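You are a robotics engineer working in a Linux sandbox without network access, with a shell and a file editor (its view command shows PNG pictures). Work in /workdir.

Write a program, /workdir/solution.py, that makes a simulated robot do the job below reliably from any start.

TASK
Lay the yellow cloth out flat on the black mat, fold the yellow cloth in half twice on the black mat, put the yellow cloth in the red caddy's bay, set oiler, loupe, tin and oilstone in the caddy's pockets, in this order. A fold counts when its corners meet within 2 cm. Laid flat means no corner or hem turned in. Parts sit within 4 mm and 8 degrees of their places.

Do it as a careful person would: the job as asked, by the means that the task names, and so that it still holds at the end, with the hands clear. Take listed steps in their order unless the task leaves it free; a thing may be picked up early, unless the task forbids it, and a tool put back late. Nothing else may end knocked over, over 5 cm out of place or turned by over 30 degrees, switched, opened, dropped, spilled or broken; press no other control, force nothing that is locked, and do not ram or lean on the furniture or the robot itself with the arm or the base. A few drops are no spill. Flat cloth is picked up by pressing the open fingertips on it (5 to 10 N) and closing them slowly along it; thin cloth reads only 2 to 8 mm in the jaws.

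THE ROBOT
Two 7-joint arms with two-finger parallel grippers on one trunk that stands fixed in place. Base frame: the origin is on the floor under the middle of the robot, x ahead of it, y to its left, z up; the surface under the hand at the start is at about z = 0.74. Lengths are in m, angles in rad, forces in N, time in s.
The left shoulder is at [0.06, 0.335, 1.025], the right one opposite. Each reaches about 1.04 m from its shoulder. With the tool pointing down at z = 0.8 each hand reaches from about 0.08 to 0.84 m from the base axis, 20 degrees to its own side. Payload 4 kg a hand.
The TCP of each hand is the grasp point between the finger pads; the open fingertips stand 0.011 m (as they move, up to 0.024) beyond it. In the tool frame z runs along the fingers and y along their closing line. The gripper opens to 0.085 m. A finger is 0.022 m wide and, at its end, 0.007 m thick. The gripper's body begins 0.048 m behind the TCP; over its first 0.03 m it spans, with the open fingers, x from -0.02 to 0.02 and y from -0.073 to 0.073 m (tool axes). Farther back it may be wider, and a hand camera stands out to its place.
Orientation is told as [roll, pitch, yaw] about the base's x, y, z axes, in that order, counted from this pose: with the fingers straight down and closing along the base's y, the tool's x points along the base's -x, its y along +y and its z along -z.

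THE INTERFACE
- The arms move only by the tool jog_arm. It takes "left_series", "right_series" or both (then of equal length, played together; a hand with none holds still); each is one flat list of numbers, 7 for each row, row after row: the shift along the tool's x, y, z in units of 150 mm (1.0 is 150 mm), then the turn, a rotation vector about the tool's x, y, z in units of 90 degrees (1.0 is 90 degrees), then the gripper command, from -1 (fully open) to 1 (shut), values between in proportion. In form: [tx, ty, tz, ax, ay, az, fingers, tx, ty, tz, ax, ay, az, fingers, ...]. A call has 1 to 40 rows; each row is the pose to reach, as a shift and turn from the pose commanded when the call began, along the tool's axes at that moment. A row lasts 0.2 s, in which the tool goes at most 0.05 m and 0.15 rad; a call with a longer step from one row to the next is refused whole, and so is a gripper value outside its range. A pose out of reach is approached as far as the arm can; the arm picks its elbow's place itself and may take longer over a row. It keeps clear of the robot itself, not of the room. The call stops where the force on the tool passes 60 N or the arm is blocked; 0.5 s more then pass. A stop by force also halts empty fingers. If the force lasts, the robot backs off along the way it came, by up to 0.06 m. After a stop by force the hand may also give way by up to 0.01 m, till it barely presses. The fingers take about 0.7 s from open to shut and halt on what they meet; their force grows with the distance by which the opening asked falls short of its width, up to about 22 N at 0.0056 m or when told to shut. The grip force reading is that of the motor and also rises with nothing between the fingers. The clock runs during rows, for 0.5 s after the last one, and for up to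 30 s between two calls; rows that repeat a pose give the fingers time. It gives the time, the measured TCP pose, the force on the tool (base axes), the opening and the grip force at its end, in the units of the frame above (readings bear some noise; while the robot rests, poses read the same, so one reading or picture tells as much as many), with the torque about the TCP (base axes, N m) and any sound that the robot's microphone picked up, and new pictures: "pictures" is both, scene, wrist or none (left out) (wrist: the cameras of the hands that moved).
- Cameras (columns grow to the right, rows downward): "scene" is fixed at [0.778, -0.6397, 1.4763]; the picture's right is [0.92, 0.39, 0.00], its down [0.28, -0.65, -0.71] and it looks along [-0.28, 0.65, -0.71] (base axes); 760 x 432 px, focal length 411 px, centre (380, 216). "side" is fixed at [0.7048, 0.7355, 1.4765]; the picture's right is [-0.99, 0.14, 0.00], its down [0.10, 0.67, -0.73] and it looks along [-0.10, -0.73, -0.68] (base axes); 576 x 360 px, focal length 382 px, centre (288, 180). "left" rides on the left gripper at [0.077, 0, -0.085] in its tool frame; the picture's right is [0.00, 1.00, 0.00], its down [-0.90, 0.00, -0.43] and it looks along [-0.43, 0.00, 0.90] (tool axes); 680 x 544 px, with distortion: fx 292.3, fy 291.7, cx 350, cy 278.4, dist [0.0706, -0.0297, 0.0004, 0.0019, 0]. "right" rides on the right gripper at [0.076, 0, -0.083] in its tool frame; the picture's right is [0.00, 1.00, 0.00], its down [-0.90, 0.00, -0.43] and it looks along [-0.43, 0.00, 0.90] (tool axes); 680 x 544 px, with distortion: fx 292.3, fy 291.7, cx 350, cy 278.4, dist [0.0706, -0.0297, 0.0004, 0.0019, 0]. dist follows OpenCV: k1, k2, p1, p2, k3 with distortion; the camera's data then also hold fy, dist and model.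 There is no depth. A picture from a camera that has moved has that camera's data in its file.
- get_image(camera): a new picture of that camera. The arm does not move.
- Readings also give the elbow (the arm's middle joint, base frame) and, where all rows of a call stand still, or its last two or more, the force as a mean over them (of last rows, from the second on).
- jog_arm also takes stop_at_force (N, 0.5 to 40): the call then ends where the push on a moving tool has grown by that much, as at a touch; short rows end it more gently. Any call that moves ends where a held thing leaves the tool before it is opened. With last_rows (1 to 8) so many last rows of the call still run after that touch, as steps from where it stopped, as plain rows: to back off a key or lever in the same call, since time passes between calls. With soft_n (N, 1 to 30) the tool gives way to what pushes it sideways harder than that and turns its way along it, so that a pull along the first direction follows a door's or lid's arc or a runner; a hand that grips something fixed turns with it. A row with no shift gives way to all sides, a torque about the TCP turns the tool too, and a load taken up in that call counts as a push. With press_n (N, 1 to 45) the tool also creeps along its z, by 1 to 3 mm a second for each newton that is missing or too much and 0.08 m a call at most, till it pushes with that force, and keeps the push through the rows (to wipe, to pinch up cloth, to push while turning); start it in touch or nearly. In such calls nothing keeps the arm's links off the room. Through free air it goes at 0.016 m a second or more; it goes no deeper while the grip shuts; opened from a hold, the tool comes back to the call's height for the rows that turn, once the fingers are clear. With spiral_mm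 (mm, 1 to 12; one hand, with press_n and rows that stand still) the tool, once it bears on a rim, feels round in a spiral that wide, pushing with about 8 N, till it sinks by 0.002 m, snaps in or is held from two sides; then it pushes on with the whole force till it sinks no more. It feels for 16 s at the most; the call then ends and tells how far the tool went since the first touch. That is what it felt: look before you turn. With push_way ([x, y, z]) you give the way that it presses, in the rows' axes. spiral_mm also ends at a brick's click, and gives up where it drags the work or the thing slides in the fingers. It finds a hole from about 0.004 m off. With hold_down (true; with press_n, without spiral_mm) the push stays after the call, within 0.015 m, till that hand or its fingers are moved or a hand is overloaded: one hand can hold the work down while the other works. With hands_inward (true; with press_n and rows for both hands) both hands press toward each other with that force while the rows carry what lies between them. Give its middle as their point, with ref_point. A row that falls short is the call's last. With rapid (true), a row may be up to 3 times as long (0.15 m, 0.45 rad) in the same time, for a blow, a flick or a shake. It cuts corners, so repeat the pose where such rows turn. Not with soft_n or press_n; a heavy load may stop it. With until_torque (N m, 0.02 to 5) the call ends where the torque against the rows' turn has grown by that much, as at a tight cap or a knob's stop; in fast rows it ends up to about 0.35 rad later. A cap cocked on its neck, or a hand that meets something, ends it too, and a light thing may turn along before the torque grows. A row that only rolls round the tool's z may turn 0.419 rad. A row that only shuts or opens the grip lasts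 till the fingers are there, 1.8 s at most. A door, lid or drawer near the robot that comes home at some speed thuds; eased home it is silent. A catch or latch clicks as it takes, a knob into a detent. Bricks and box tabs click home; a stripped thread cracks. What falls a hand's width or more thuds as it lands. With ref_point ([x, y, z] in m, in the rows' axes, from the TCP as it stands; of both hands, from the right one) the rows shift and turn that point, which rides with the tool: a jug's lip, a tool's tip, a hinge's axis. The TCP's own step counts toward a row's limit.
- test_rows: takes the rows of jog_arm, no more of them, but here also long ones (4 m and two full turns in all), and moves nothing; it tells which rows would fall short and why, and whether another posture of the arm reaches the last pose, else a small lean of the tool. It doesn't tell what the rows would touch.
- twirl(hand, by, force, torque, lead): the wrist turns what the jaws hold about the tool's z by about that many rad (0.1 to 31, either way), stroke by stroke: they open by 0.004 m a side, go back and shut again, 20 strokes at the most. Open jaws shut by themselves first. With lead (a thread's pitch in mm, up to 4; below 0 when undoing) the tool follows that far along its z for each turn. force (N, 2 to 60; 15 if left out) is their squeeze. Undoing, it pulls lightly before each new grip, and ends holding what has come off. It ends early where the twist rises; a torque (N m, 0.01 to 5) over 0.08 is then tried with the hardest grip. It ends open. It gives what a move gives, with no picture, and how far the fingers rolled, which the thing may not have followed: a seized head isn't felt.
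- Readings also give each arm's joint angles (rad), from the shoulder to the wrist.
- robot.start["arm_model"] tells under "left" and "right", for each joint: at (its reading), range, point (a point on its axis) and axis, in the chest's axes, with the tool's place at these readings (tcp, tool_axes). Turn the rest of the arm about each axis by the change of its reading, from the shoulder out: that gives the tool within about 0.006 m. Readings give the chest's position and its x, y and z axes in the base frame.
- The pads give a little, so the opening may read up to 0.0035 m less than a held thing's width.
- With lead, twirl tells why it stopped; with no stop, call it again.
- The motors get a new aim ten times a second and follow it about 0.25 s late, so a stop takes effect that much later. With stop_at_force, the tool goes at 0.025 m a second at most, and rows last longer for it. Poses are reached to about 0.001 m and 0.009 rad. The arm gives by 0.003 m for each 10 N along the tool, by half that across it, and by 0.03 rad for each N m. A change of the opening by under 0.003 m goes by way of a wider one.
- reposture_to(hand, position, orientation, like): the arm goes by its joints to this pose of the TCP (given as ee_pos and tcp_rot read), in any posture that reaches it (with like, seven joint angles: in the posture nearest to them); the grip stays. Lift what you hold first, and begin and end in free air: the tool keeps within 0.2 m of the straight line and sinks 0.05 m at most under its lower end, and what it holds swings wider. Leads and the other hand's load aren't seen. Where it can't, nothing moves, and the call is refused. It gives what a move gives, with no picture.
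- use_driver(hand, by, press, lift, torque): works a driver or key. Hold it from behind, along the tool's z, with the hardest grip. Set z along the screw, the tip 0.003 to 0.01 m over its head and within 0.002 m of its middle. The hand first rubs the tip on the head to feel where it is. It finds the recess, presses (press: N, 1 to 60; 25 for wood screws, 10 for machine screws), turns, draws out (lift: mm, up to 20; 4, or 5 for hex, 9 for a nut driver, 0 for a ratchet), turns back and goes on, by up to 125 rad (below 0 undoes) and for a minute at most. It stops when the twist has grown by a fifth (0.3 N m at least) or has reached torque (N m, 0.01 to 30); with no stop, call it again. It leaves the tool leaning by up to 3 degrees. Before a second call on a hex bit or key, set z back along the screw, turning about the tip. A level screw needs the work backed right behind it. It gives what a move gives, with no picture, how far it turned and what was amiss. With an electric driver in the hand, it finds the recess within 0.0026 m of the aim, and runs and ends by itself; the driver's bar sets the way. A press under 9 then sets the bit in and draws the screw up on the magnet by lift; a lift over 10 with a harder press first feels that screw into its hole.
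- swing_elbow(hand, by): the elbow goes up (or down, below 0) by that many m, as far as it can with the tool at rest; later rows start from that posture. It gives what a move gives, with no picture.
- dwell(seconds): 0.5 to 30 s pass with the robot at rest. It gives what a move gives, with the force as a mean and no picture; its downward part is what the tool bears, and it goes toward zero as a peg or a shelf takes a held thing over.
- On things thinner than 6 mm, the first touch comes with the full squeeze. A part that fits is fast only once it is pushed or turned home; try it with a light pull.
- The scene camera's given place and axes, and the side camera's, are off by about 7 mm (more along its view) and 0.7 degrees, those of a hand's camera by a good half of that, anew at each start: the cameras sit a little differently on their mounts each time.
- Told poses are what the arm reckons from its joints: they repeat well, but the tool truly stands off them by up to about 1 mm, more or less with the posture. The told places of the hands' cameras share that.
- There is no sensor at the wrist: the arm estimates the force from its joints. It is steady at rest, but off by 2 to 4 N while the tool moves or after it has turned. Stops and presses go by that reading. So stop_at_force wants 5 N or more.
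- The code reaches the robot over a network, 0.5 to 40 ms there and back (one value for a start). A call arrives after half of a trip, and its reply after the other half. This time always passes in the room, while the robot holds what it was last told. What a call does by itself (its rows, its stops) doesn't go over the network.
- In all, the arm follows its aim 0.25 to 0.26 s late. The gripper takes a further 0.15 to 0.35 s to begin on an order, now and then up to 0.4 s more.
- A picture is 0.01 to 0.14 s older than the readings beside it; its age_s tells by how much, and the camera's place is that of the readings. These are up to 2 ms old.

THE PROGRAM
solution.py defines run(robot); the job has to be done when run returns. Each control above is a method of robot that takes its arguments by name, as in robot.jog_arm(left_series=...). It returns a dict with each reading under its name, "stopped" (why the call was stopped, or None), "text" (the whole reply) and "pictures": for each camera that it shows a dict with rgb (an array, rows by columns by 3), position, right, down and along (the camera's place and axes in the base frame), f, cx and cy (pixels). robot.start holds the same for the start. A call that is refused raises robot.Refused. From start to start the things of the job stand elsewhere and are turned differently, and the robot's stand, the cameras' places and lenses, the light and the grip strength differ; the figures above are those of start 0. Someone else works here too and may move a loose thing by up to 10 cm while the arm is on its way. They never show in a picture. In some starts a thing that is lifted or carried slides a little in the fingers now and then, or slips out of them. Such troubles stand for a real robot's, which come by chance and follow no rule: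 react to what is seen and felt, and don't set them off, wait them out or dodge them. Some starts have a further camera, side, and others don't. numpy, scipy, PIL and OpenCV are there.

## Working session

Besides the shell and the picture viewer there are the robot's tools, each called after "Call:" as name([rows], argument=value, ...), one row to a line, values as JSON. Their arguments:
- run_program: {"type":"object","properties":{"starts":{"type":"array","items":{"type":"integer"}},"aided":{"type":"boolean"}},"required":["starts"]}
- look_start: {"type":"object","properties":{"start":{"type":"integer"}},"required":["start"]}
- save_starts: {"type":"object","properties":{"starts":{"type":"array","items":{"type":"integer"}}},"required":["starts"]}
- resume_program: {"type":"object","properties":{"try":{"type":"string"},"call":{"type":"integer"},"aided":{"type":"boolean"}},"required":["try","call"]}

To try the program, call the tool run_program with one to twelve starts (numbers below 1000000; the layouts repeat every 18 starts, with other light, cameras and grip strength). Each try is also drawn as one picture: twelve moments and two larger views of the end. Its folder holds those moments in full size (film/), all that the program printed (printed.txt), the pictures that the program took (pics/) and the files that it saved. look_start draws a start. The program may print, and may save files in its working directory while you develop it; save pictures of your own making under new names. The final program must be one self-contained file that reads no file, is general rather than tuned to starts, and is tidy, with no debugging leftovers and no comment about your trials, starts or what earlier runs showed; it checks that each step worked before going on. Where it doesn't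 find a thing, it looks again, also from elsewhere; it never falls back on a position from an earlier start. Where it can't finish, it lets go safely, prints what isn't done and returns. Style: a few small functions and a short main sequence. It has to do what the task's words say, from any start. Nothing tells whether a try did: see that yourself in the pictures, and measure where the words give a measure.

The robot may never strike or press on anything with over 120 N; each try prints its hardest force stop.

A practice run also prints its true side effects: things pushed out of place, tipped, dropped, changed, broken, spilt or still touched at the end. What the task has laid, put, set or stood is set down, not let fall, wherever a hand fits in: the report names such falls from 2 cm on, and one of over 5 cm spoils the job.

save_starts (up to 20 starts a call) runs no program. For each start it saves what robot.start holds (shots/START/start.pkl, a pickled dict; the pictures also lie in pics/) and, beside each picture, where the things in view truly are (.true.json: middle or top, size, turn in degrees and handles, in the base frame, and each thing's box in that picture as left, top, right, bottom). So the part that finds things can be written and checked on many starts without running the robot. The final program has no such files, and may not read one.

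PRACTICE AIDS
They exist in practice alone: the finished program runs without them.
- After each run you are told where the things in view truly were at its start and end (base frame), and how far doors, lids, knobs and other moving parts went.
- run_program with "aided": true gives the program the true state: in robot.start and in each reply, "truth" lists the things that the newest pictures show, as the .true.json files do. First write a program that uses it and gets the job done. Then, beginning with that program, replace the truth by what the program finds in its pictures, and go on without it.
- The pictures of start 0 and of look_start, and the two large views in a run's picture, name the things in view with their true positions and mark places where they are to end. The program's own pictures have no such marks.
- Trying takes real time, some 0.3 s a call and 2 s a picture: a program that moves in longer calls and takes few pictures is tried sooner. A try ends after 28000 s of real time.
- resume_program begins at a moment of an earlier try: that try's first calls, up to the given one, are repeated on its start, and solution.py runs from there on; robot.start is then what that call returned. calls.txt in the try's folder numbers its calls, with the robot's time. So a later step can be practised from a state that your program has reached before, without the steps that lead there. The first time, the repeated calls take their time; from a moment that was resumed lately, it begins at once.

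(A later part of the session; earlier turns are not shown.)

```bash
cd /workdir; wc -l dev/*.py solution.py; cat dev/a_head.py dev/b_motion.py
```

```text
    93 dev/a_head.py
   200 dev/b_motion.py
   196 dev/c_vision.py
    12 dev/cz.py
   611 dev/d_cloth.py
    71 dev/dbg.py
    23 dev/dry.py
    19 dev/e1.py
    38 dev/e10.py
    21 dev/e11.py
    21 dev/e12.py
    49 dev/e13.py
    35 dev/e14.py
    43 dev/e15.py
    23 dev/e16.py
    26 dev/e17.py
    19 dev/e18.py
    26 dev/e19.py
    30 dev/e2.py
    27 dev/e20.py
    81 dev/e21.py
     8 dev/e22.py
     6 dev/e23.py
    22 dev/e24.py
    26 dev/e25.py
    53 dev/e26.py
     4 dev/e27.py
    40 dev/e28.py
    19 dev/e29.py
    35 dev/e3.py
    31 dev/e30.py
    84 dev/e31.py
    34 dev/e32.py
    52 dev/e33.py
    71 dev/e34.py
    77 dev/e35.py
    76 dev/e36.py
     7 dev/e37.py
    29 dev/e4.py
    43 dev/e5.py
    47 dev/e6.py
    15 dev/e7.py
    23 dev/e8.py
    24 dev/e9.py
   279 dev/e_parts.py
     4 dev/ed.py
    17 dev/ev.py
    12 dev/f1.py
    35 dev/f_main.py
    23 dev/fake.py
    12 dev/folds.py
    14 dev/hems.py
    71 dev/lib0.py
    10 dev/lint.py
    16 dev/mont.py
    40 dev/off.py
   246 dev/old_d_cloth.py
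     8 dev/pin.py
    11 dev/res.py
    12 dev/seq.py
    25 dev/sum.py
     7 dev/t_mat.py
     8 dev/tagv.py
    61 dev/x_common.py
  1486 solution.py
  4887 total
"""Spread and fold the yellow cloth, lay it in the caddy, then fill the caddy's pockets."""
import itertools
from collections import namedtuple

import cv2
import numpy as np
from scipy import ndimage
from scipy.optimize import least_squares, minimize
from scipy.spatial.transform import Rotation

HANDS = ("left", "right")
SHOULDER = {"left": np.array([0.06, 0.335, 1.025]), "right": np.array([0.06, -0.335, 1.025])}
UPPER_ARM, FOREARM = 0.421, 0.314
ARM_REACH = 0.716       # shoulder to wrist, elbow still a little bent
ARM_FOLDED = 0.27       # the same, elbow nearly fully bent
HAND_LENGTH = 0.31      # wrist to TCP
FULL_GAP = 0.085
EMPTY = 0.0006          # shut fingers that read less hold nothing
FINGER_ROW = 305        # below this row a hand's picture shows its own fingers
MAX_LEAN = 0.72         # more would bring the hand's body down on the table
TABLE_Z = 0.74
MAT_Z = 0.743
MAT_SIDE = 0.4
HEMS = np.array([0.276, 0.296])
PINCH_GAP = 0.038
TOW_ARM = 0.1           # the folded cloth swings round a point this far behind the crease that it is drawn by
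SQUARE = np.array([[-1, -1], [1, -1], [1, 1], [-1, 1]])
CADDY_SIDES = np.array([0.264, 0.24])
FLOOR_Z, STRIP_Z = 0.744, 0.76      # the caddy's floor, and the top of its strip of pockets
BAY = np.array([0.032, 0.0])        # the bay's middle in the caddy's frame
BAY_SIDES = np.array([0.192, 0.232])

# Colours are ranges of hue, saturation and brightness, in pictures scaled so that the mat is MAT_GREY.
MAT_GREY = 60
YELLOW = (33, 62), (0.42, 1), (40, 999)
RED = (-12, 11), (0.42, 1), (15, 999)
CREAM = (28, 62), (0.13, 0.4), (85, 999)
BLACK = (0, 360), (0, 0.45), (0, 85)
GLASS = (188, 216), (0.14, 0.5), (50, 999)
BLUE = (205, 238), (0.17, 0.68), (50, 999)
ORANGE = (12, 31), (0.42, 1), (45, 999)

# A part has `sides` (one figure if round) at the height `level`, where the fingers take it `bite` deep. Its pocket
# has the sides `hole` and lies at `pocket`; the hand fits in there at `heading` and `lean` (caddy's frame).
Part = namedtuple("Part", "name colours sides level height bite pocket hole heading lean")
PARTS = (
    Part("oiler", (CREAM, RED), (0.04,), 0.066, 0.118, 0.015, (-0.1, 0.092), (0.0425,), 0.0, 0.0),
    Part("loupe", (GLASS, BLACK), (0.033,), 0.039, 0.04, 0.016, (-0.1, 0.0485), (0.031,), np.pi / 2, 0.4),
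    Part("tin", (BLUE,), (0.05,), 0.032, 0.032, 0.013, (-0.1, -0.002), (0.0525,), 0.63, 0.0),
    Part("oilstone", (ORANGE,), (0.025, 0.07), 0.025, 0.025, 0.011, (-0.1, -0.0775), (0.028, 0.073), np.pi / 2, 0.0))


class Failure(Exception):
    """A step of the job cannot be finished."""


# ---------------------------------------------------------------- geometry

def unit(v):
    return np.asarray(v, float) / max(np.linalg.norm(v), 1e-9)


def direction(angle):
    return np.array([np.cos(angle), np.sin(angle)])


def bearing(v):
    return float(np.arctan2(v[1], v[0]))


def wrap(angle, period=2 * np.pi):
    return (angle + period / 2) % period - period / 2


def leftward(v):
    return np.array([-v[1], v[0]])


def from_frame(frame, points):
    """Base coordinates of points given in a flat frame (x, y, angle)."""
    ahead = direction(frame[2])
    return np.asarray(points, float) @ np.array([ahead, leftward(ahead)]) + frame[:2]


def to_frame(frame, points):
    ahead = direction(frame[2])
    return (np.asarray(points, float) - frame[:2]) @ np.array([ahead, leftward(ahead)]).T


def at_height(points, z):
    points = np.asarray(points, float)
    return np.concatenate([points, np.broadcast_to(z, points.shape[:-1])[..., None]], -1)


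# ---------------------------------------------------------------- motion
# A pose is [x, y, z, heading, lean x, lean y, gap]. The heading is the side on which the
# hand's camera stands; the lean is how far, and which way, the fingers point off the vertical.

def pose(xy, z, heading, gap, lean=(0.0, 0.0)):
    return np.array([xy[0], xy[1], z, heading, lean[0], lean[1], gap])


def changed(p, dz=0.0, shift=(0.0, 0.0), gap=None):
    return pose(p[:2] + shift, p[2] + dz, p[3], p[6] if gap is None else gap, p[4:6])


def tool_axes(p):
    turn = Rotation.from_rotvec([p[5], -p[4], 0]) * Rotation.from_euler("z", p[3])
    return turn.as_matrix() @ np.diag([1.0, -1.0, -1.0])


def attitude(axes, near):
    """The heading, of those that fit the one closest to `near`, and the lean of a tool with these axes."""
    lean = unit(axes[:2, 2]) * np.arccos(np.clip(-axes[2, 2], -1, 1))
    side = Rotation.from_rotvec([-lean[1], lean[0], 0]).apply(axes[:, 0])
    return near + wrap(bearing(side) - near), lean


def outward(hand, xy):
    return bearing(np.asarray(xy[:2]) - SHOULDER[hand][:2])


def arm_joints(hand, p):
    """Where the elbow and the wrist are, with the elbow held up."""
    wrist = p[:3] - HAND_LENGTH * tool_axes(p)[:, 2]
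    span = np.linalg.norm(wrist - SHOULDER[hand])
    along = unit(wrist - SHOULDER[hand])
    ahead = min((UPPER_ARM ** 2 - FOREARM ** 2 + span ** 2) / (2 * span), UPPER_ARM)
    up = unit([0, 0, 1] - along[2] * along)
    return SHOULDER[hand] + ahead * along + np.sqrt(UPPER_ARM ** 2 - ahead ** 2) * up, wrist


def stretch(hand, p):
    return np.linalg.norm(arm_joints(hand, p)[1] - SHOULDER[hand])


def reachable(hand, p):
    elbow, wrist = arm_joints(hand, p)
    return stretch(hand, p) <= ARM_REACH and unit(wrist - elbow) @ tool_axes(p)[:, 2] > -0.25


def body(hand, p):
    """Balls [x, y, z, radius] that cover the fingers, the hand with its cameras and the forearm."""
    finger, knuckle = p[6] / 2 + 0.004, 0.038 + p[6] / 8
    balls = [(0.055, 0, -0.165, 0.045), (0, 0, -0.11, 0.045), (0, 0, -0.17, 0.048), (0, 0, -0.24, 0.05)]
    for side in (-1, 1):
        balls += [(0, side * finger, 0.01, 0.013), (0, side * (finger + 0.008), -0.025, 0.02),
                  (0, side * knuckle, -0.065, 0.028), (side * 0.072, 0, -0.095, 0.03)]
    balls = np.array(balls)
    balls[:, :3] = balls[:, :3] @ tool_axes(p).T + p[:3]
    return np.vstack([balls, at_height(np.linspace(*arm_joints(hand, p), 6), 0.055)])


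def clearance(balls, others):
    apart = np.linalg.norm(balls[:, None, :3] - others[:, :3], axis=2)
    return np.min(apart - balls[:, 3:] - others[:, 3], initial=1.0)


def arms_apart(poses):
    return clearance(*(body(hand, poses[hand]) for hand in HANDS))


def leaned(hand, p, way=None):
    """The pose with just enough added lean, outward or along `way`, to be within reach."""
    way = direction(outward(hand, p)) if way is None else way
    p = p.copy()
    while not reachable(hand, p) and np.linalg.norm(p[4:6]) < 1.5:
        p[4:6] += 0.02 * way
    return p


def rest_pose(hand):
    """A pose beside the work, out of the other arm's way."""
    return pose(SHOULDER[hand][:2] * [1, 1.1] + [0.4, 0], 1.05, 0.0, FULL_GAP)


def other(hand):
    return HANDS[hand == "left"]


def nearest_hand(xy):
    return min(HANDS, key=lambda hand: np.linalg.norm(xy[:2] - SHOULDER[hand][:2]))


class Rig:
    """The robot, moved by poses in the base frame."""

    def __init__(self, robot):
        self.robot = robot
        self.state = robot.start
        self.heading = {hand: outward(hand, robot.start[hand + "_ee_pos"]) + side * robot.start[hand + "_joint angles"][6]
                        for hand, side in zip(HANDS, (-1, 1))}
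        self.grip = {hand: FULL_GAP for hand in HANDS}
        self.cameras = {}

    def gap(self, hand):
        return self.state[hand + "_finger_gap"]

    def pose(self, hand):
        """The measured pose, with the gap that was last asked for."""
        axes = Rotation.from_euler("xyz", self.state[hand + "_tcp_rot"]).as_matrix() * [-1, 1, -1]
        heading, lean = attitude(axes, self.heading[hand])
        place = self.state[hand + "_ee_pos"]
        return pose(place, place[2], heading, self.grip[hand], lean)

    def poses(self, hands=HANDS):
        return {hand: self.pose(hand) for hand in hands}

    def play(self, rows, **options):
        """Run one pose a row for each hand given; tells whether it ran without a stop."""
        for first in range(0, len(next(iter(rows.values()))), 40):
            series = {}
            for hand, poses in rows.items():
                start = self.pose(hand)
                axes = tool_axes(start)
                numbers = []
                for p in poses[first:first + 40]:
                    numbers += list(axes.T @ (p[:3] - start[:3]) / 0.15)
                    numbers += list(Rotation.from_matrix(axes.T @ tool_axes(p)).as_rotvec() / (np.pi / 2))
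                    numbers.append(np.clip(1 - 2 * p[6] / FULL_GAP, -1, 1))
                    self.heading[hand], self.grip[hand] = p[3], p[6]
                series[hand + "_series"] = [float(n) for n in numbers]
            self.state = self.robot.jog_arm(**series, **options)
            dbg_call(self, rows, first, options)  #DBG
            if self.state["stopped"]:
                return False
        return True

    def rows_through(self, paths, speed=0.24):
        last = {hand: self.pose(hand) for hand in paths}
        rows = {hand: [] for hand in paths}
        for goals in zip(*paths.values()):
            steps = [goal - last[hand] for hand, goal in zip(paths, goals)]
            count = max(max(np.linalg.norm(s[:3]) / (0.2 * speed), np.linalg.norm(s[3:6]) / 0.125) for s in steps)
            for hand, goal in zip(paths, goals):
                rows[hand] += list(np.linspace(last[hand], goal, int(count) + 2)[1:])
                last[hand] = goal
        return rows

    def arms_meet(self, rows):
        now = {hand: self.pose(hand) for hand in HANDS}
        least = min(arms_apart({**now, **dict(zip(rows, row))}) for row in zip(*rows.values()))
        return least < min(0.0, arms_apart(now) - 0.005)

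    def move(self, paths, speed=0.24, hold=0, **options):
        """Lead the hands through their waypoints, in step with each other."""
        rows = self.rows_through(paths, speed)
        if self.arms_meet(rows):
            raise Failure("the arms would have met")
        rows = {hand: poses + poses[-1:] * hold for hand, poses in rows.items()}
        for _ in range(4):
            if self.play(rows, **options):
                return True
            # Cloth that slides off an open finger also ends a call; the move then goes on.
            hand = next(iter(rows))
            if "left the tool" not in self.state["stopped"] or any(self.gap(h) < EMPTY and self.grip[h] == 0 for h in rows):
                break
            reached = np.argmin([np.linalg.norm(p[:6] - self.pose(hand)[:6]) for p in rows[hand]])
            rows = self.rows_through({hand: poses[reached:] for hand, poses in rows.items()})
        return False

    def travel(self, goals):
        """Take empty hands to poses in free air; where their ways cross, one draws back first."""
        paths = {hand: [goal] for hand, goal in goals.items()}
        for hand in sorted(HANDS, key=lambda hand: self.arms_meet(self.rows_through({hand: [rest_pose(hand)]}))):
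            if self.arms_meet(self.rows_through(paths)):
                self.go(hand, rest_pose(hand))
        self.move(paths)
        for hand, goal in goals.items():
            if np.linalg.norm(self.pose(hand)[:3] - goal[:3]) > 0.015:
                self.unwind(hand)
                self.go(hand, goal)

    def unwind(self, hand):
        """Bring an arm that is caught at a joint's limit back to its plain posture."""
        dbg("UNWIND", hand, self.state[hand + "_joint angles"])  #DBG
        try:
            self.state = self.robot.reposture_to(
                hand=hand, position=[float(v) for v in rest_pose(hand)[:3]], orientation=[0.0, 0.0, np.pi],
                like=[0.0, 0.2, 0.0, 1.7, 0.0, 1.25, 0.0])
            dbg_truth(self.state)  #DBG
            self.heading[hand] = 0.0
        except self.robot.Refused:
            self.go(hand, rest_pose(hand))

    def go(self, hand, *waypoints, **options):
        return self.move({hand: waypoints}, **options)

    def picture(self, camera):
        reply = self.robot.get_image(camera=camera)
        dbg_truth(reply)  #DBG
        return View(reply["pictures"][camera], *self.cameras.get(camera, ()))
```

```bash
cd /workdir; cat dev/c_vision.py
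```

```text
# ---------------------------------------------------------------- pictures

class View:
    """A picture with its camera; `mount` corrects the camera's turn and place in its own axes, `gain` its colours."""

    def __init__(self, data, mount=(0.0,) * 6, gain=1.0):
        told = Rotation.from_matrix(np.array([data["right"], data["down"], data["along"]], float).T)
        self.data = data
        self.rgb = np.float32(np.asarray(data["rgb"]) * gain)
        self.axes = (told * Rotation.from_rotvec(mount[:3])).as_matrix()
        self.eye = np.asarray(data["position"], float) + told.apply(mount[3:])
        self.focal = np.array([data["f"], data.get("fy", data["f"])])
        self.centre = np.array([data["cx"], data["cy"]]) - 0.5
        self.dist = np.asarray(data.get("dist", np.zeros(5)), float)

    def pixels(self, points):
        local = (np.asarray(points) - self.eye) @ self.axes
        x, y = np.moveaxis(local[..., :2] / np.maximum(local[..., 2:], 1e-3), -1, 0)
        k1, k2, p1, p2, k3 = self.dist
        r2 = np.minimum(x * x + y * y, 2.6)
        gain = 1 + r2 * (k1 + r2 * (k2 + r2 * k3))
        bent = np.stack([x * gain + p2 * r2, y * gain + p1 * r2], -1)
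        bent += np.stack([x, y], -1) * np.clip(2 * (p1 * y + p2 * x), -0.1, 0.1)[..., None]
        return bent * self.focal + self.centre

    def ground(self, pixels, z):
        """Where the rays through these pixels meet the level z."""
        bent = (np.asarray(pixels, float).reshape(-1, 1, 2) - self.centre) / self.focal
        rays = at_height(cv2.undistortPoints(bent, np.eye(3), self.dist)[:, 0], 1.0) @ self.axes.T
        return self.eye[:2] + rays[:, :2] * ((z - self.eye[2]) / rays[:, 2])[:, None]

    def sample(self, points, image=None):
        """The picture's values at a two-dimensional array of points; zero outside the picture."""
        image = self.rgb if image is None else image
        where = np.clip(self.pixels(points), -9, 9999).astype(np.float32)
        return cv2.remap(image.astype(np.float32), where, None, cv2.INTER_LINEAR)

    def mask(self, colour):
        """Where the picture has this colour, given as ranges of hue, saturation and brightness."""
        (hue_from, hue_to), (pale, deep), (dark, bright) = colour
        hue, sat, val = np.moveaxis(cv2.cvtColor(cv2.GaussianBlur(self.rgb, (0, 0), 0.6), cv2.COLOR_RGB2HSV), -1, 0)
        return ((hue - hue_from) % 360 <= hue_to - hue_from) & (pale <= sat) & (sat <= deep) & (dark <= val) & (val < bright)


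class Plan:
    """A square grid on a level plane, to see pictures as from straight above."""

    def __init__(self, middle, half, z, step):
        self.origin, self.step = np.asarray(middle[:2]) - half, step
        ticks = np.arange(int(2 * half / step) + 1) * step
        self.points = at_height(np.stack(np.meshgrid(ticks, ticks), -1) + self.origin, z)

    def outlines(self, mask):
        """The outlines of the mask's patches, largest first, counter-clockwise, in metres."""
        found = cv2.findContours(mask.astype(np.uint8), cv2.RETR_LIST, cv2.CHAIN_APPROX_NONE)[0]
        found = sorted((c for c in found if cv2.contourArea(c, True) < -8), key=cv2.contourArea, reverse=True)
        return [c[::-1, 0] * self.step + self.origin for c in found]


def area(outline):
    return cv2.contourArea(np.float32(outline))


def box_of(outline):
    """The smallest rectangle round an outline: its frame and its two sides."""
    middle, sides, angle = cv2.minAreaRect(np.float32(outline))
    return np.array([*middle, np.radians(angle)]), np.array(sides)


def viewpoint(hand, target, distance, twist, gap):
    """A pose from which the hand's camera sees the target clear of the fingers."""
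    way = outward(hand, target)
    for lean in np.arange(0, 1.2, 0.03):
        p = pose(target, MAT_Z, way + twist, gap, lean * direction(way))
        p[:3] -= tool_axes(p) @ [0.077 - 0.12 * distance, 0, distance - 0.085]
        if reachable(hand, p):
            break
    return p


def look(rig, hand, target, distance, twist=0.0):
    """A picture of the target from this hand, the other hand standing back."""
    gap = FULL_GAP if rig.grip[hand] else 0.0
    rig.travel({hand: viewpoint(hand, target[:2], distance, twist, gap), other(hand): aside(other(hand), target)})
    return rig.picture(hand)


def search(rig, name, spot, near, distance):
    """What `spot` finds in a picture of the place; failing that, in wider pictures from round about."""
    for shift in (None, (0, 0), (0, -0.22), (0, 0.22), (-0.15, 0), (0.15, 0)):
        target = np.clip(near[:2] + (shift or 0), [0.3, -0.8], [0.8, 0.6])
        found = spot(look(rig, nearest_hand(target), target, 0.56 if shift else distance))
        if found is not None:
            return found
    raise Failure(f"the {name} was not found")


def aside(hand, target):
    """A waiting pose between the target and the hand's rest, clear of the other hand and of its view."""
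    side = 1 if hand == "left" else -1
    place = np.array([0.45, side * max(side * target[1] + 0.36, 0.05)])
    return pose(place, 1.0, outward(hand, place), FULL_GAP)


# ---------------------------------------------------------------- the mat

def spot_mat(view):
    """The rough frame of the dark square in a picture, or None."""
    plan = Plan((0.6, 0.0), 1.0, MAT_Z, 0.005)
    light = cv2.GaussianBlur(view.sample(plan.points).max(-1), (0, 0), 0.8)
    best, best_fill = None, 0.8
    for level in range(30, 150, 8):
        dark = cv2.morphologyEx(np.uint8((light < level) & (light > 0)), cv2.MORPH_OPEN, np.ones((7, 7)))
        for outline in plan.outlines(dark)[:6]:
            frame, sides = box_of(outline)
            fill = area(outline) / sides.prod() - np.abs(sides - MAT_SIDE).max()
            if np.abs(sides - MAT_SIDE).max() < 0.03 and fill > best_fill:
                best, best_fill = np.array([*frame[:2], wrap(frame[2], np.pi / 2)]), fill
    return best


def steepest(values, blur):
    """For each row of samples, the fractional index of its steepest rise, and that rise."""
    rise = ndimage.gaussian_filter1d(values, blur, axis=1, order=1, mode="nearest")
    rows, best = np.arange(len(rise)), rise[:, 1:-1].argmax(1) + 1
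    before, peak, after = (rise[rows, best + k] for k in (-1, 0, 1))
    return best + np.clip((after - before) / (4 * peak - 2 * before - 2 * after + 1e-9), -0.5, 0.5), peak


def mat_edge_pixels(view, mat, span):
    """For each side of the mat, the pixels where dark turns to light within `span` of it."""
    across = MAT_SIDE / 2 + np.arange(-span, span, 0.0005)
    along = np.linspace(-0.47, 0.47, 40) * MAT_SIDE
    sides = []
    for side in range(4):
        frame = mat + [0, 0, side * np.pi / 2]
        values = view.sample(at_height(from_frame(frame, np.stack(np.meshgrid(across, along), -1)), MAT_Z))[..., 1]
        edge = np.stack([across[0] + 0.0005 * steepest(values, 4)[0], along], 1)
        pixels = view.pixels(at_height(from_frame(frame, edge), MAT_Z))
        clear = (values.min(1) > 3) & (values[:, -3:].sum(1) > 1.4 * values[:, :3].sum(1))
        sides.append(pixels[clear & (pixels[:, 1] < FINGER_ROW)])
    return sides


def fit_mount(views, mat):
    """The camera's mount correction and the mat's frame that agree best with all views of the mat."""
    def misfit(x):
        errors = [x[:3] * 0.05, x[3:6] * 0.08]
        for view, sides in zip(views, edges):
            view = View(view.data, x[:6])
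            for side, pixels in enumerate(sides):
                frame = x[6:] + [0, 0, side * np.pi / 2]
                z = TABLE_Z if to_frame(frame, view.eye[:2])[0] > MAT_SIDE / 2 else MAT_Z
                if len(pixels):
                    errors.append(to_frame(frame, view.ground(pixels, z))[:, 0] - MAT_SIDE / 2)
        return np.concatenate(errors) * 1000

    x = np.concatenate([np.zeros(6), mat])
    for span in (0.035, 0.015, 0.01, 0.01):
        edges = [mat_edge_pixels(View(view.data, x[:6]), x[6:], span) for view in views]
        fit = least_squares(misfit, x, loss="cauchy", f_scale=span * 80, x_scale=0.01)
        x = fit.x
    dbg("mount", np.round(x, 4).tolist(), len(fit.fun), np.median(np.abs(fit.fun)).round(2))  #DBG
    if np.sum(np.abs(fit.fun) < 1) < 60 * len(views):
        raise Failure("the mat's edges could not be measured")
    return x[:6], x[6:]


def find_mat(rig):
    """Turn the cameras outward and look for the mat, from further places if need be."""
    views = [View(data) for data in rig.robot.start["pictures"].values()]
    rig.move({hand: [rig.pose(hand) * [1, 1, 1, 0.6, 1, 1, 1]] for hand in HANDS})
    rig.travel({hand: rest_pose(hand) for hand in HANDS})
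    for hand, y in ((None, 0), ("scene", 0), ("left", 0.2), ("right", -0.2), ("left", 0.5), ("right", -0.5)):
        if hand:
            views = [look(rig, hand, (0.68, y), 0.6) if hand in HANDS else rig.picture(hand)]
        for view in views:
            mat = spot_mat(view)
            if mat is not None:
                return mat
    raise Failure("the black mat was not found")


def calibrate(rig, mat):
    """Learn each hand camera's mount and colour cast from views of the mat; gives the mat's exact frame."""
    for hand in HANDS:
        turn = np.sign(rig.pose(hand)[3] - outward(hand, mat))
        views = [look(rig, hand, mat[:2] + shift, distance, twist * turn) for shift, distance, twist in
                 (((0, 0), 0.46, 1.5), ((-0.02, 0.14), 0.55, 0), ((-0.02, -0.14), 0.42, 0), ((0, 0), 0.46, -1.5))]
        nearer = spot_mat(views[1])
        mount, mat = fit_mount(views, mat if nearer is None else nearer)
        grey = np.median([view.sample(Plan(mat, 0.14, MAT_Z, 0.005).points) for view in views], axis=(0, 1, 2))
        rig.cameras[hand] = mount, MAT_GREY / grey
    return mat
```

```bash
cd /workdir; sed -n 1,330p dev/d_cloth.py
```

```text
# ---------------------------------------------------------------- seeing the cloth

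def resampled(outline, step=0.002):
    closed = ndimage.gaussian_filter1d(outline, 1.5, axis=0, mode="wrap")
    closed = np.vstack([closed, closed[:1]])
    run = np.concatenate([[0], np.cumsum(np.linalg.norm(np.diff(closed, axis=0), axis=1))])
    ticks = np.arange(0, run[-1], step)
    return np.stack([np.interp(ticks, run, closed[:, k]) for k in (0, 1)], 1)


def spot_cloth(view):
    """The outline of the broadest yellow patch, a point every 2 mm, or None."""
    plan = Plan(view.ground(view.centre, MAT_Z)[0], 0.45, MAT_Z + 0.002, 0.001)
    mask = np.uint8(view.sample(plan.points, view.mask(YELLOW)) > 0.5)
    broad = cv2.distanceTransform(mask, cv2.DIST_L2, 3) * plan.step
    if broad.max() < 0.016:
        return None
    labels = cv2.connectedComponents(mask)[1]
    outline = resampled(plan.outlines(labels == labels.flat[broad.argmax()])[0])
    LAST[:] = [view, outline]  #DBG
    return outline


def openness(outline):
    return area(outline) / HEMS.prod()


def depth_in(outline, point):
    return cv2.pointPolygonTest(np.float32(outline), tuple(map(float, point)), True)


def on_mat(mat, outline, margin=0.004):
    return np.abs(to_frame(mat, outline)).max() < MAT_SIDE / 2 - margin


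def corners_of(outline):
    """The four corners of a roughly oblong outline: near right, far right, far left, near left."""
    frame = box_of(outline)[0]
    local = to_frame([*frame[:2], wrap(frame[2], np.pi / 2)], outline)
    return outline[np.argmax(local @ SQUARE.T, axis=0)]


def sides_of(outline):
    """The distances from corner to corner: right, far, left and near side."""
    corners = corners_of(outline)
    return np.linalg.norm(corners - np.roll(corners, -1, 0), axis=1)


def lies_flat(mat, outline):
    """Whether the whole cloth shows, each hem at its full length."""
    short = min(np.max(np.tile(hems, 2) - sides_of(outline)) for hems in (HEMS, HEMS[::-1]))
    dbg("FLAT?", round(openness(outline), 3), sides_of(outline).round(3), on_mat(mat, outline))  #DBG
    return on_mat(mat, outline) and openness(outline) > 0.97 and short < 0.009


class Tip:
    """A point of the cloth's outline, with the outline's inner angle there and the way inward."""

    def __init__(self, outline, index, arm=8):
        self.outline, self.index, self.point = outline, index, outline[index]
        start = bearing(outline[(index + arm) % len(outline)] - self.point)
        self.angle = (bearing(outline[index - arm] - self.point) - start) % (2 * np.pi)
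        self.inward, self.depth = start + self.angle / 2, 0.008


def tips_of(outline, widest=2.4):
    """The outline's tips; two that lie close together are approached askew, so that a pinch takes only one."""
    tips = [Tip(outline, index) for index in range(len(outline))]
    least = ndimage.minimum_filter1d([tip.angle for tip in tips], 17, mode="wrap")
    tips = [tip for tip, angle in zip(tips, least) if tip.angle == angle < widest]
    for first, second in zip(tips, tips[1:] + tips[:1]):
        close = np.linalg.norm(first.point - second.point) < 0.042
        if close and depth_in(outline, (first.point + second.point) / 2) < -0.003:
            first.inward, second.inward = first.inward - 0.6, second.inward + 0.6
            first.depth = second.depth = 0.004
    return tips


def hem_doubt(first, second):
    """How little the outline from one tip on to the next looks like a whole hem with two clean corners."""
    run = np.roll(first.outline, -first.index, 0)[:(second.index - first.index) % len(first.outline)]
    chord = second.point - first.point
    bulge, length = (run - first.point) @ leftward(unit(chord)), 0.002 * len(run)
    misfit = max(HEMS[0] - (length + np.linalg.norm(chord)) / 2, 0) / 0.025 + max(length + 0.004 - HEMS[1], 0) / 0.008
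    skew = sum(max((tip.angle - 1.75) / 0.3, (1.5 - tip.angle) / 0.6, 0) ** 2 for tip in (first, second))
    return misfit ** 2 + (bulge.min() / 0.015) ** 2 + (bulge.max() / 0.025) ** 2 + skew


def pairs_to_try(outline, held):
    """Pairs of tips to lift the cloth by, best first: likely hems, then tips that lie far apart."""
    ranked, opened = [], openness(outline) > 0.6
    for first, second in itertools.permutations(tips_of(outline), 2):
        length = np.linalg.norm(first.point - second.point)
        again = sum(any(np.linalg.norm(tip.point - xy) < 0.06 for xy in held) for tip in (first, second))
        doubt = hem_doubt(first, second) + (2 * again if opened else 20 * (again == 2) + 5 * (len(held) == 1))
        if doubt < (40 if opened else 9):
            ranked.append((doubt - 40, True, (first, second)))
        if first.angle < second.angle and length > 0.19:
            ranked.append((20 - 30 * length + 20 * (again == 2) + max(first.angle, 1.7) + max(second.angle, 1.7), False, (first, second)))
    return sorted(ranked, key=lambda entry: entry[0])


# ---------------------------------------------------------------- handling the cloth

# The cloth is lifted to `hang` plus `over`, turned by `turn`, and drawn down over `run` along `way` to `end`.
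Lay = namedtuple("Lay", "end way run hang turn over", defaults=[0.0])


def finger_reach(gap):
    """How far the fingertips stand beyond the TCP."""
    return 0.025 - 2.4 * max(gap - 0.012, 0) ** 2


def tips_at(p):
    return p[:3] + finger_reach(p[6]) * tool_axes(p)[:, 2]


def regapped(p, gap):
    """The pose with another gap and the fingertips as far out as before."""
    place = tips_at(p) - finger_reach(gap) * tool_axes(p)[:, 2]
    return pose(place, place[2], p[3], gap, p[4:6])


def tips_pose(xy, z, heading, gap, lean):
    """The pose with the fingertips at xy and their lowest edge at z."""
    p = pose(xy, z, heading, gap, lean)
    axes = tool_axes(p)
    p[:3] -= finger_reach(gap) * axes[:, 2]
    p[2] += np.abs(axes[2, :2]) @ [0.011, 0.007 + gap / 2]
    return p


def on_tips(hand, xy, z, heading, gap, way=None, lean=(0.0, 0.0)):
    """The same, with as much added lean, outward or along `way`, as reach requires."""
    way = direction(outward(hand, xy)) if way is None else way
    for more in np.arange(0, 1.5, 0.02):
        p = tips_pose(xy, z, heading, gap, lean + more * way)
        if reachable(hand, p):
            break
    return p


def level_pinch(hand, xy, heading, gap, turn=0.0, lean=(0.0, 0.0)):
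    """A pose with both fingertips level on the cloth, the wrist free to turn on by `turn`."""
    out = outward(hand, xy)
    twist = wrap(heading - out, np.pi)
    way = direction(out + twist)
    p = on_tips(hand, xy, MAT_Z, out + wrap(twist + turn / 2, np.pi) - turn / 2, gap, way, lean)
    return on_tips(hand, xy + unit(p[4:6]) * min(0.04 * np.linalg.norm(p[4:6]), 0.008), MAT_Z, p[3], gap, way, lean)


def tip_pinch(hand, tip, deeper=0.0, turn=0.0, gap=PINCH_GAP):
    """A pose with a finger on either side of a tip, turned off that as little as reach allows."""
    out, spot = outward(hand, tip.point), tip.point + (tip.depth + deeper) * direction(tip.inward)
    for heading in out + wrap(tip.inward - out, np.pi) * np.linspace(1, 0, 11):
        p = level_pinch(hand, spot, heading, gap + 2 * deeper, turn)
        if np.linalg.norm(p[4:6]) < 0.55:
            break
    return p


def feasible(stations, obstacles):
    """Whether the hands can take each of these sets of poses, clear of each other and of the things about."""
    for poses in stations:
        for hand, p in poses.items():
            too_flat = p[2] < MAT_Z + 0.05 and np.linalg.norm(p[4:6]) > MAX_LEAN
            if too_flat or not reachable(hand, p) or stretch(hand, p) < ARM_FOLDED or clearance(body(hand, p), obstacles) < 0.002:
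                return False
        if len(poses) == 2 and arms_apart(poses) < 0.008:
            return False
    return True


def arranged(wishes, obstacles):
    """Poses for both hands' (xy, z, heading, gap, lean), leaned off that as little as reach and room allow."""
    def poses(more, least_gap):
        return {hand: tips_pose(xy, z, heading, max(gap, least_gap), lean + extra)
                for (hand, (xy, z, heading, gap, lean)), extra in zip(wishes.items(), more.reshape(2, 2))}

    def slack(more):
        opened = poses(more, PINCH_GAP)
        reach = [ARM_REACH - 0.002 - stretch(hand, p) for hand, p in opened.items()]
        room = [clearance(body(hand, p), obstacles) - 0.005 for hand, p in opened.items()]
        return 10 * np.array([arms_apart(opened) - 0.01, *reach, *room])

    best = minimize(lambda more: more @ more, np.zeros(4), constraints={"type": "ineq", "fun": slack},
                    method="SLSQP", options={"maxiter": 25, "ftol": 1e-4})
    return poses(best.x, 0.0)


def carry(rig, stations, **options):
    return rig.move({hand: [poses[hand] for poses in stations] for hand in stations[0]}, **options)


def raised(poses, dz, gap=None):
    return {hand: changed(p, dz=dz, gap=gap) if dz < 0.04 else leaned(hand, changed(p, dz=dz, gap=gap))
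            for hand, p in poses.items()}


def middle_of(poses):
    return np.mean([tips_at(p)[:2] for p in poses.values()], axis=0)


def moved(poses, place, turn, height):
    """The poses shifted and turned as one, so that the middle of their fingertips is at this place."""
    return {hand: on_tips(hand, from_frame([*place, turn], tips_at(p)[:2] - middle_of(poses)),
                          MAT_Z + height, p[3] + turn, p[6]) for hand, p in poses.items()}


def lay_stations(poses, lay):
    """The way up until the cloth hangs free, and the slanting way down that draws it out."""
    start, top = lay.end - lay.run * lay.way, lay.hang + lay.over
    up = [moved(poses, middle_of(poses), 0, part * top) for part in (0.5, 1)]
    up += [moved(poses, start + part * (middle_of(poses) - start), (1 - part) * lay.turn, top) for part in (0.5, 0)]
    down = [moved(poses, start + part * lay.run * lay.way, lay.turn, height * lay.hang + 0.003)
            for part, height in ((0, 1), (0.33, 0.76), (0.9, 0.1), (1, 0))]
    return up, down


def holding(rig, hands):
    return [hand for hand in hands if 0.0005 < rig.gap(hand) < 0.016]


def touch_down(rig, poses):
    """Bring the open fingertips down to the cloth; false if they meet something under it."""
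    rig.travel({**{other(hand): aside(other(hand), p) for hand, p in poses.items()}, **raised(poses, 0.12)})
    carry(rig, [raised(poses, 0.055)], speed=0.12)
    return carry(rig, [raised(poses, dz) for dz in (0.03, 0.006)], stop_at_force=10)


def downward(rig, hands):
    """Straight down, in the tools' axes."""
    return unit(-sum(tool_axes(rig.pose(hand))[2] for hand in hands)).tolist()


def shut_along(rig, poses):
    """Press the fingertips down and shut them slowly; false if cloth that springs off a finger cuts that short."""
    rows, count = {}, int(max(map(rig.gap, poses)) / 0.0035) + 2
    for hand, p in poses.items():
        p = changed(p, rig.pose(hand)[2] - regapped(p, rig.gap(hand))[2])
        rows[hand] = [regapped(p, gap) for gap in np.pad(np.linspace(rig.gap(hand), 0, count), 2, "edge")]
    return rig.play(rows, press_n=9, push_way=downward(rig, poses))


def rise(rig, hands, *heights, gap=None, **options):
    return carry(rig, [raised(rig.poses(hands), dz, gap) for dz in heights], **options)


def pinch(rig, poses):
    """Press the open fingertips on the cloth, shut them along it and lift a little; true if all hands hold it."""
    if touch_down(rig, poses) and any(shut_along(rig, poses) for _ in range(12)) and holding(rig, poses) == list(poses):
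        rise(rig, poses, 0.022, gap=0, speed=0.04)
        if holding(rig, poses) == list(poses):
            return True
    dbg("PINCH FAILED")  #DBG
    let_go(rig, poses)
    return False


def let_go(rig, hands, gap=PINCH_GAP):
    """Open and rise; gives the places of the fingertips."""
    poses = rig.poses(hands)
    gap = max([gap] + [rig.gap(hand) + 0.008 for hand in hands if rig.grip[hand] == 0 and rig.gap(hand) > EMPTY])
    carry(rig, [raised(poses, 0, gap)])
    top = raised(poses, 0.12)
    if len(top) == 2 and arms_apart(top) < 0.005:
        top = arranged({hand: (tips_at(p), tips_at(p)[2], p[3], gap, poses[hand][4:6]) for hand, p in top.items()}, np.zeros((0, 4)))
    carry(rig, [raised(poses, 0.015, gap), raised(poses, 0.035, gap), raised(top, 0, gap)])
    return [tips_at(p)[:2] for p in poses.values()]


def lay_out(rig, mat, hands, stations, speed):
    """Lay the held cloth down and let go; a hand that is left holding it alone trails it over the mat."""
    up, down = stations
    if not (carry(rig, up, speed=speed, hold=2) and carry(rig, down, speed=speed)):
        dbg("SLIP", rig.state["stopped"])  #DBG
        if len(hands) == 2 and len(holding(rig, hands)) == 1:
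            return trail(rig, mat, *holding(rig, hands))
    return let_go(rig, hands)


def side_of(mat):
    """1 if the mat lies to the left, else -1."""
    return 1 if nearest_hand(mat) == "left" else -1


def trail(rig, mat, hand):
    """Let the cloth hang from one hand and lay it down along the mat's diagonal."""
    way = direction(mat[2] + side_of(mat) * np.pi / 4)
    way, run = (way, 0.44) if hand == nearest_hand(mat) else (-way, 0.25)
    end, p = mat[:2] + 0.17 * way, rig.pose(hand)
    rig.go(other(hand), max((aside(other(hand), xy) for xy in (p, end, end - run * way)), key=lambda q: abs(q[1])))
    return lay_out(rig, mat, [hand], lay_stations({hand: p}, Lay(end, way, run, 0.39, outward(hand, end) - p[3], 0.12)), 0.21)


def give_up(bench, hands):
    """End a fold that has gone wrong, by trailing the cloth over the mat with a hand that still holds it."""
    dbg("SLIP give up", bench.rig.state["stopped"], [bench.rig.gap(hand) for hand in HANDS])  #DBG
    keep = holding(bench.rig, hands)[:1]
    let_go(bench.rig, [hand for hand in hands if hand not in keep])
    if keep:
        trail(bench.rig, bench.mat, *keep)
    bench.cloth = bench.mat[:2]


# ---------------------------------------------------------------- spreading

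def plan_drape(bench, tips, is_hem, deeper, flip):
    """Pinch poses at two tips and the lay that is to follow, or None if the hands cannot do it."""
    mat, plans = bench.mat, []
    for left, right in (tips, tips[::-1]):
        line = left.point - right.point
        if is_hem:
            body_beyond = ((left.outline.mean(0) - right.point) @ leftward(line) < 0) != flip
            way, run = direction(mat[2]) * (-1 if body_beyond else 1), 0.35
            end = from_frame(mat, [-0.17 if body_beyond else 0.135, -0.025 * side_of(mat)])
        else:
            way, run = direction(mat[2] - side_of(mat) * np.pi / 4), 0.29
            end = mat[:2] + 0.03 * way
        across = bearing(leftward(way)) % np.pi
        poses = {hand: tip_pinch(hand, tip, deeper, wrap(across - bearing(line))) for hand, tip in zip(HANDS, (left, right))}
        lay = Lay(end, way, run, 0.315, wrap(across - bearing(tips_at(poses["left"]) - tips_at(poses["right"]))))
        if abs(lay.turn) < 2.2 and feasible(sum(lay_stations(poses, lay), [poses, raised(poses, 0.12)]), bench.obstacles()):
            plans.append((max(np.linalg.norm(p[4:6]) for p in poses.values()) + 0.1 * abs(lay.turn), poses, lay))
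    return min(plans, key=lambda plan: plan[0])[1:] if plans else None


def drape(bench, outline, held, deeper):
```

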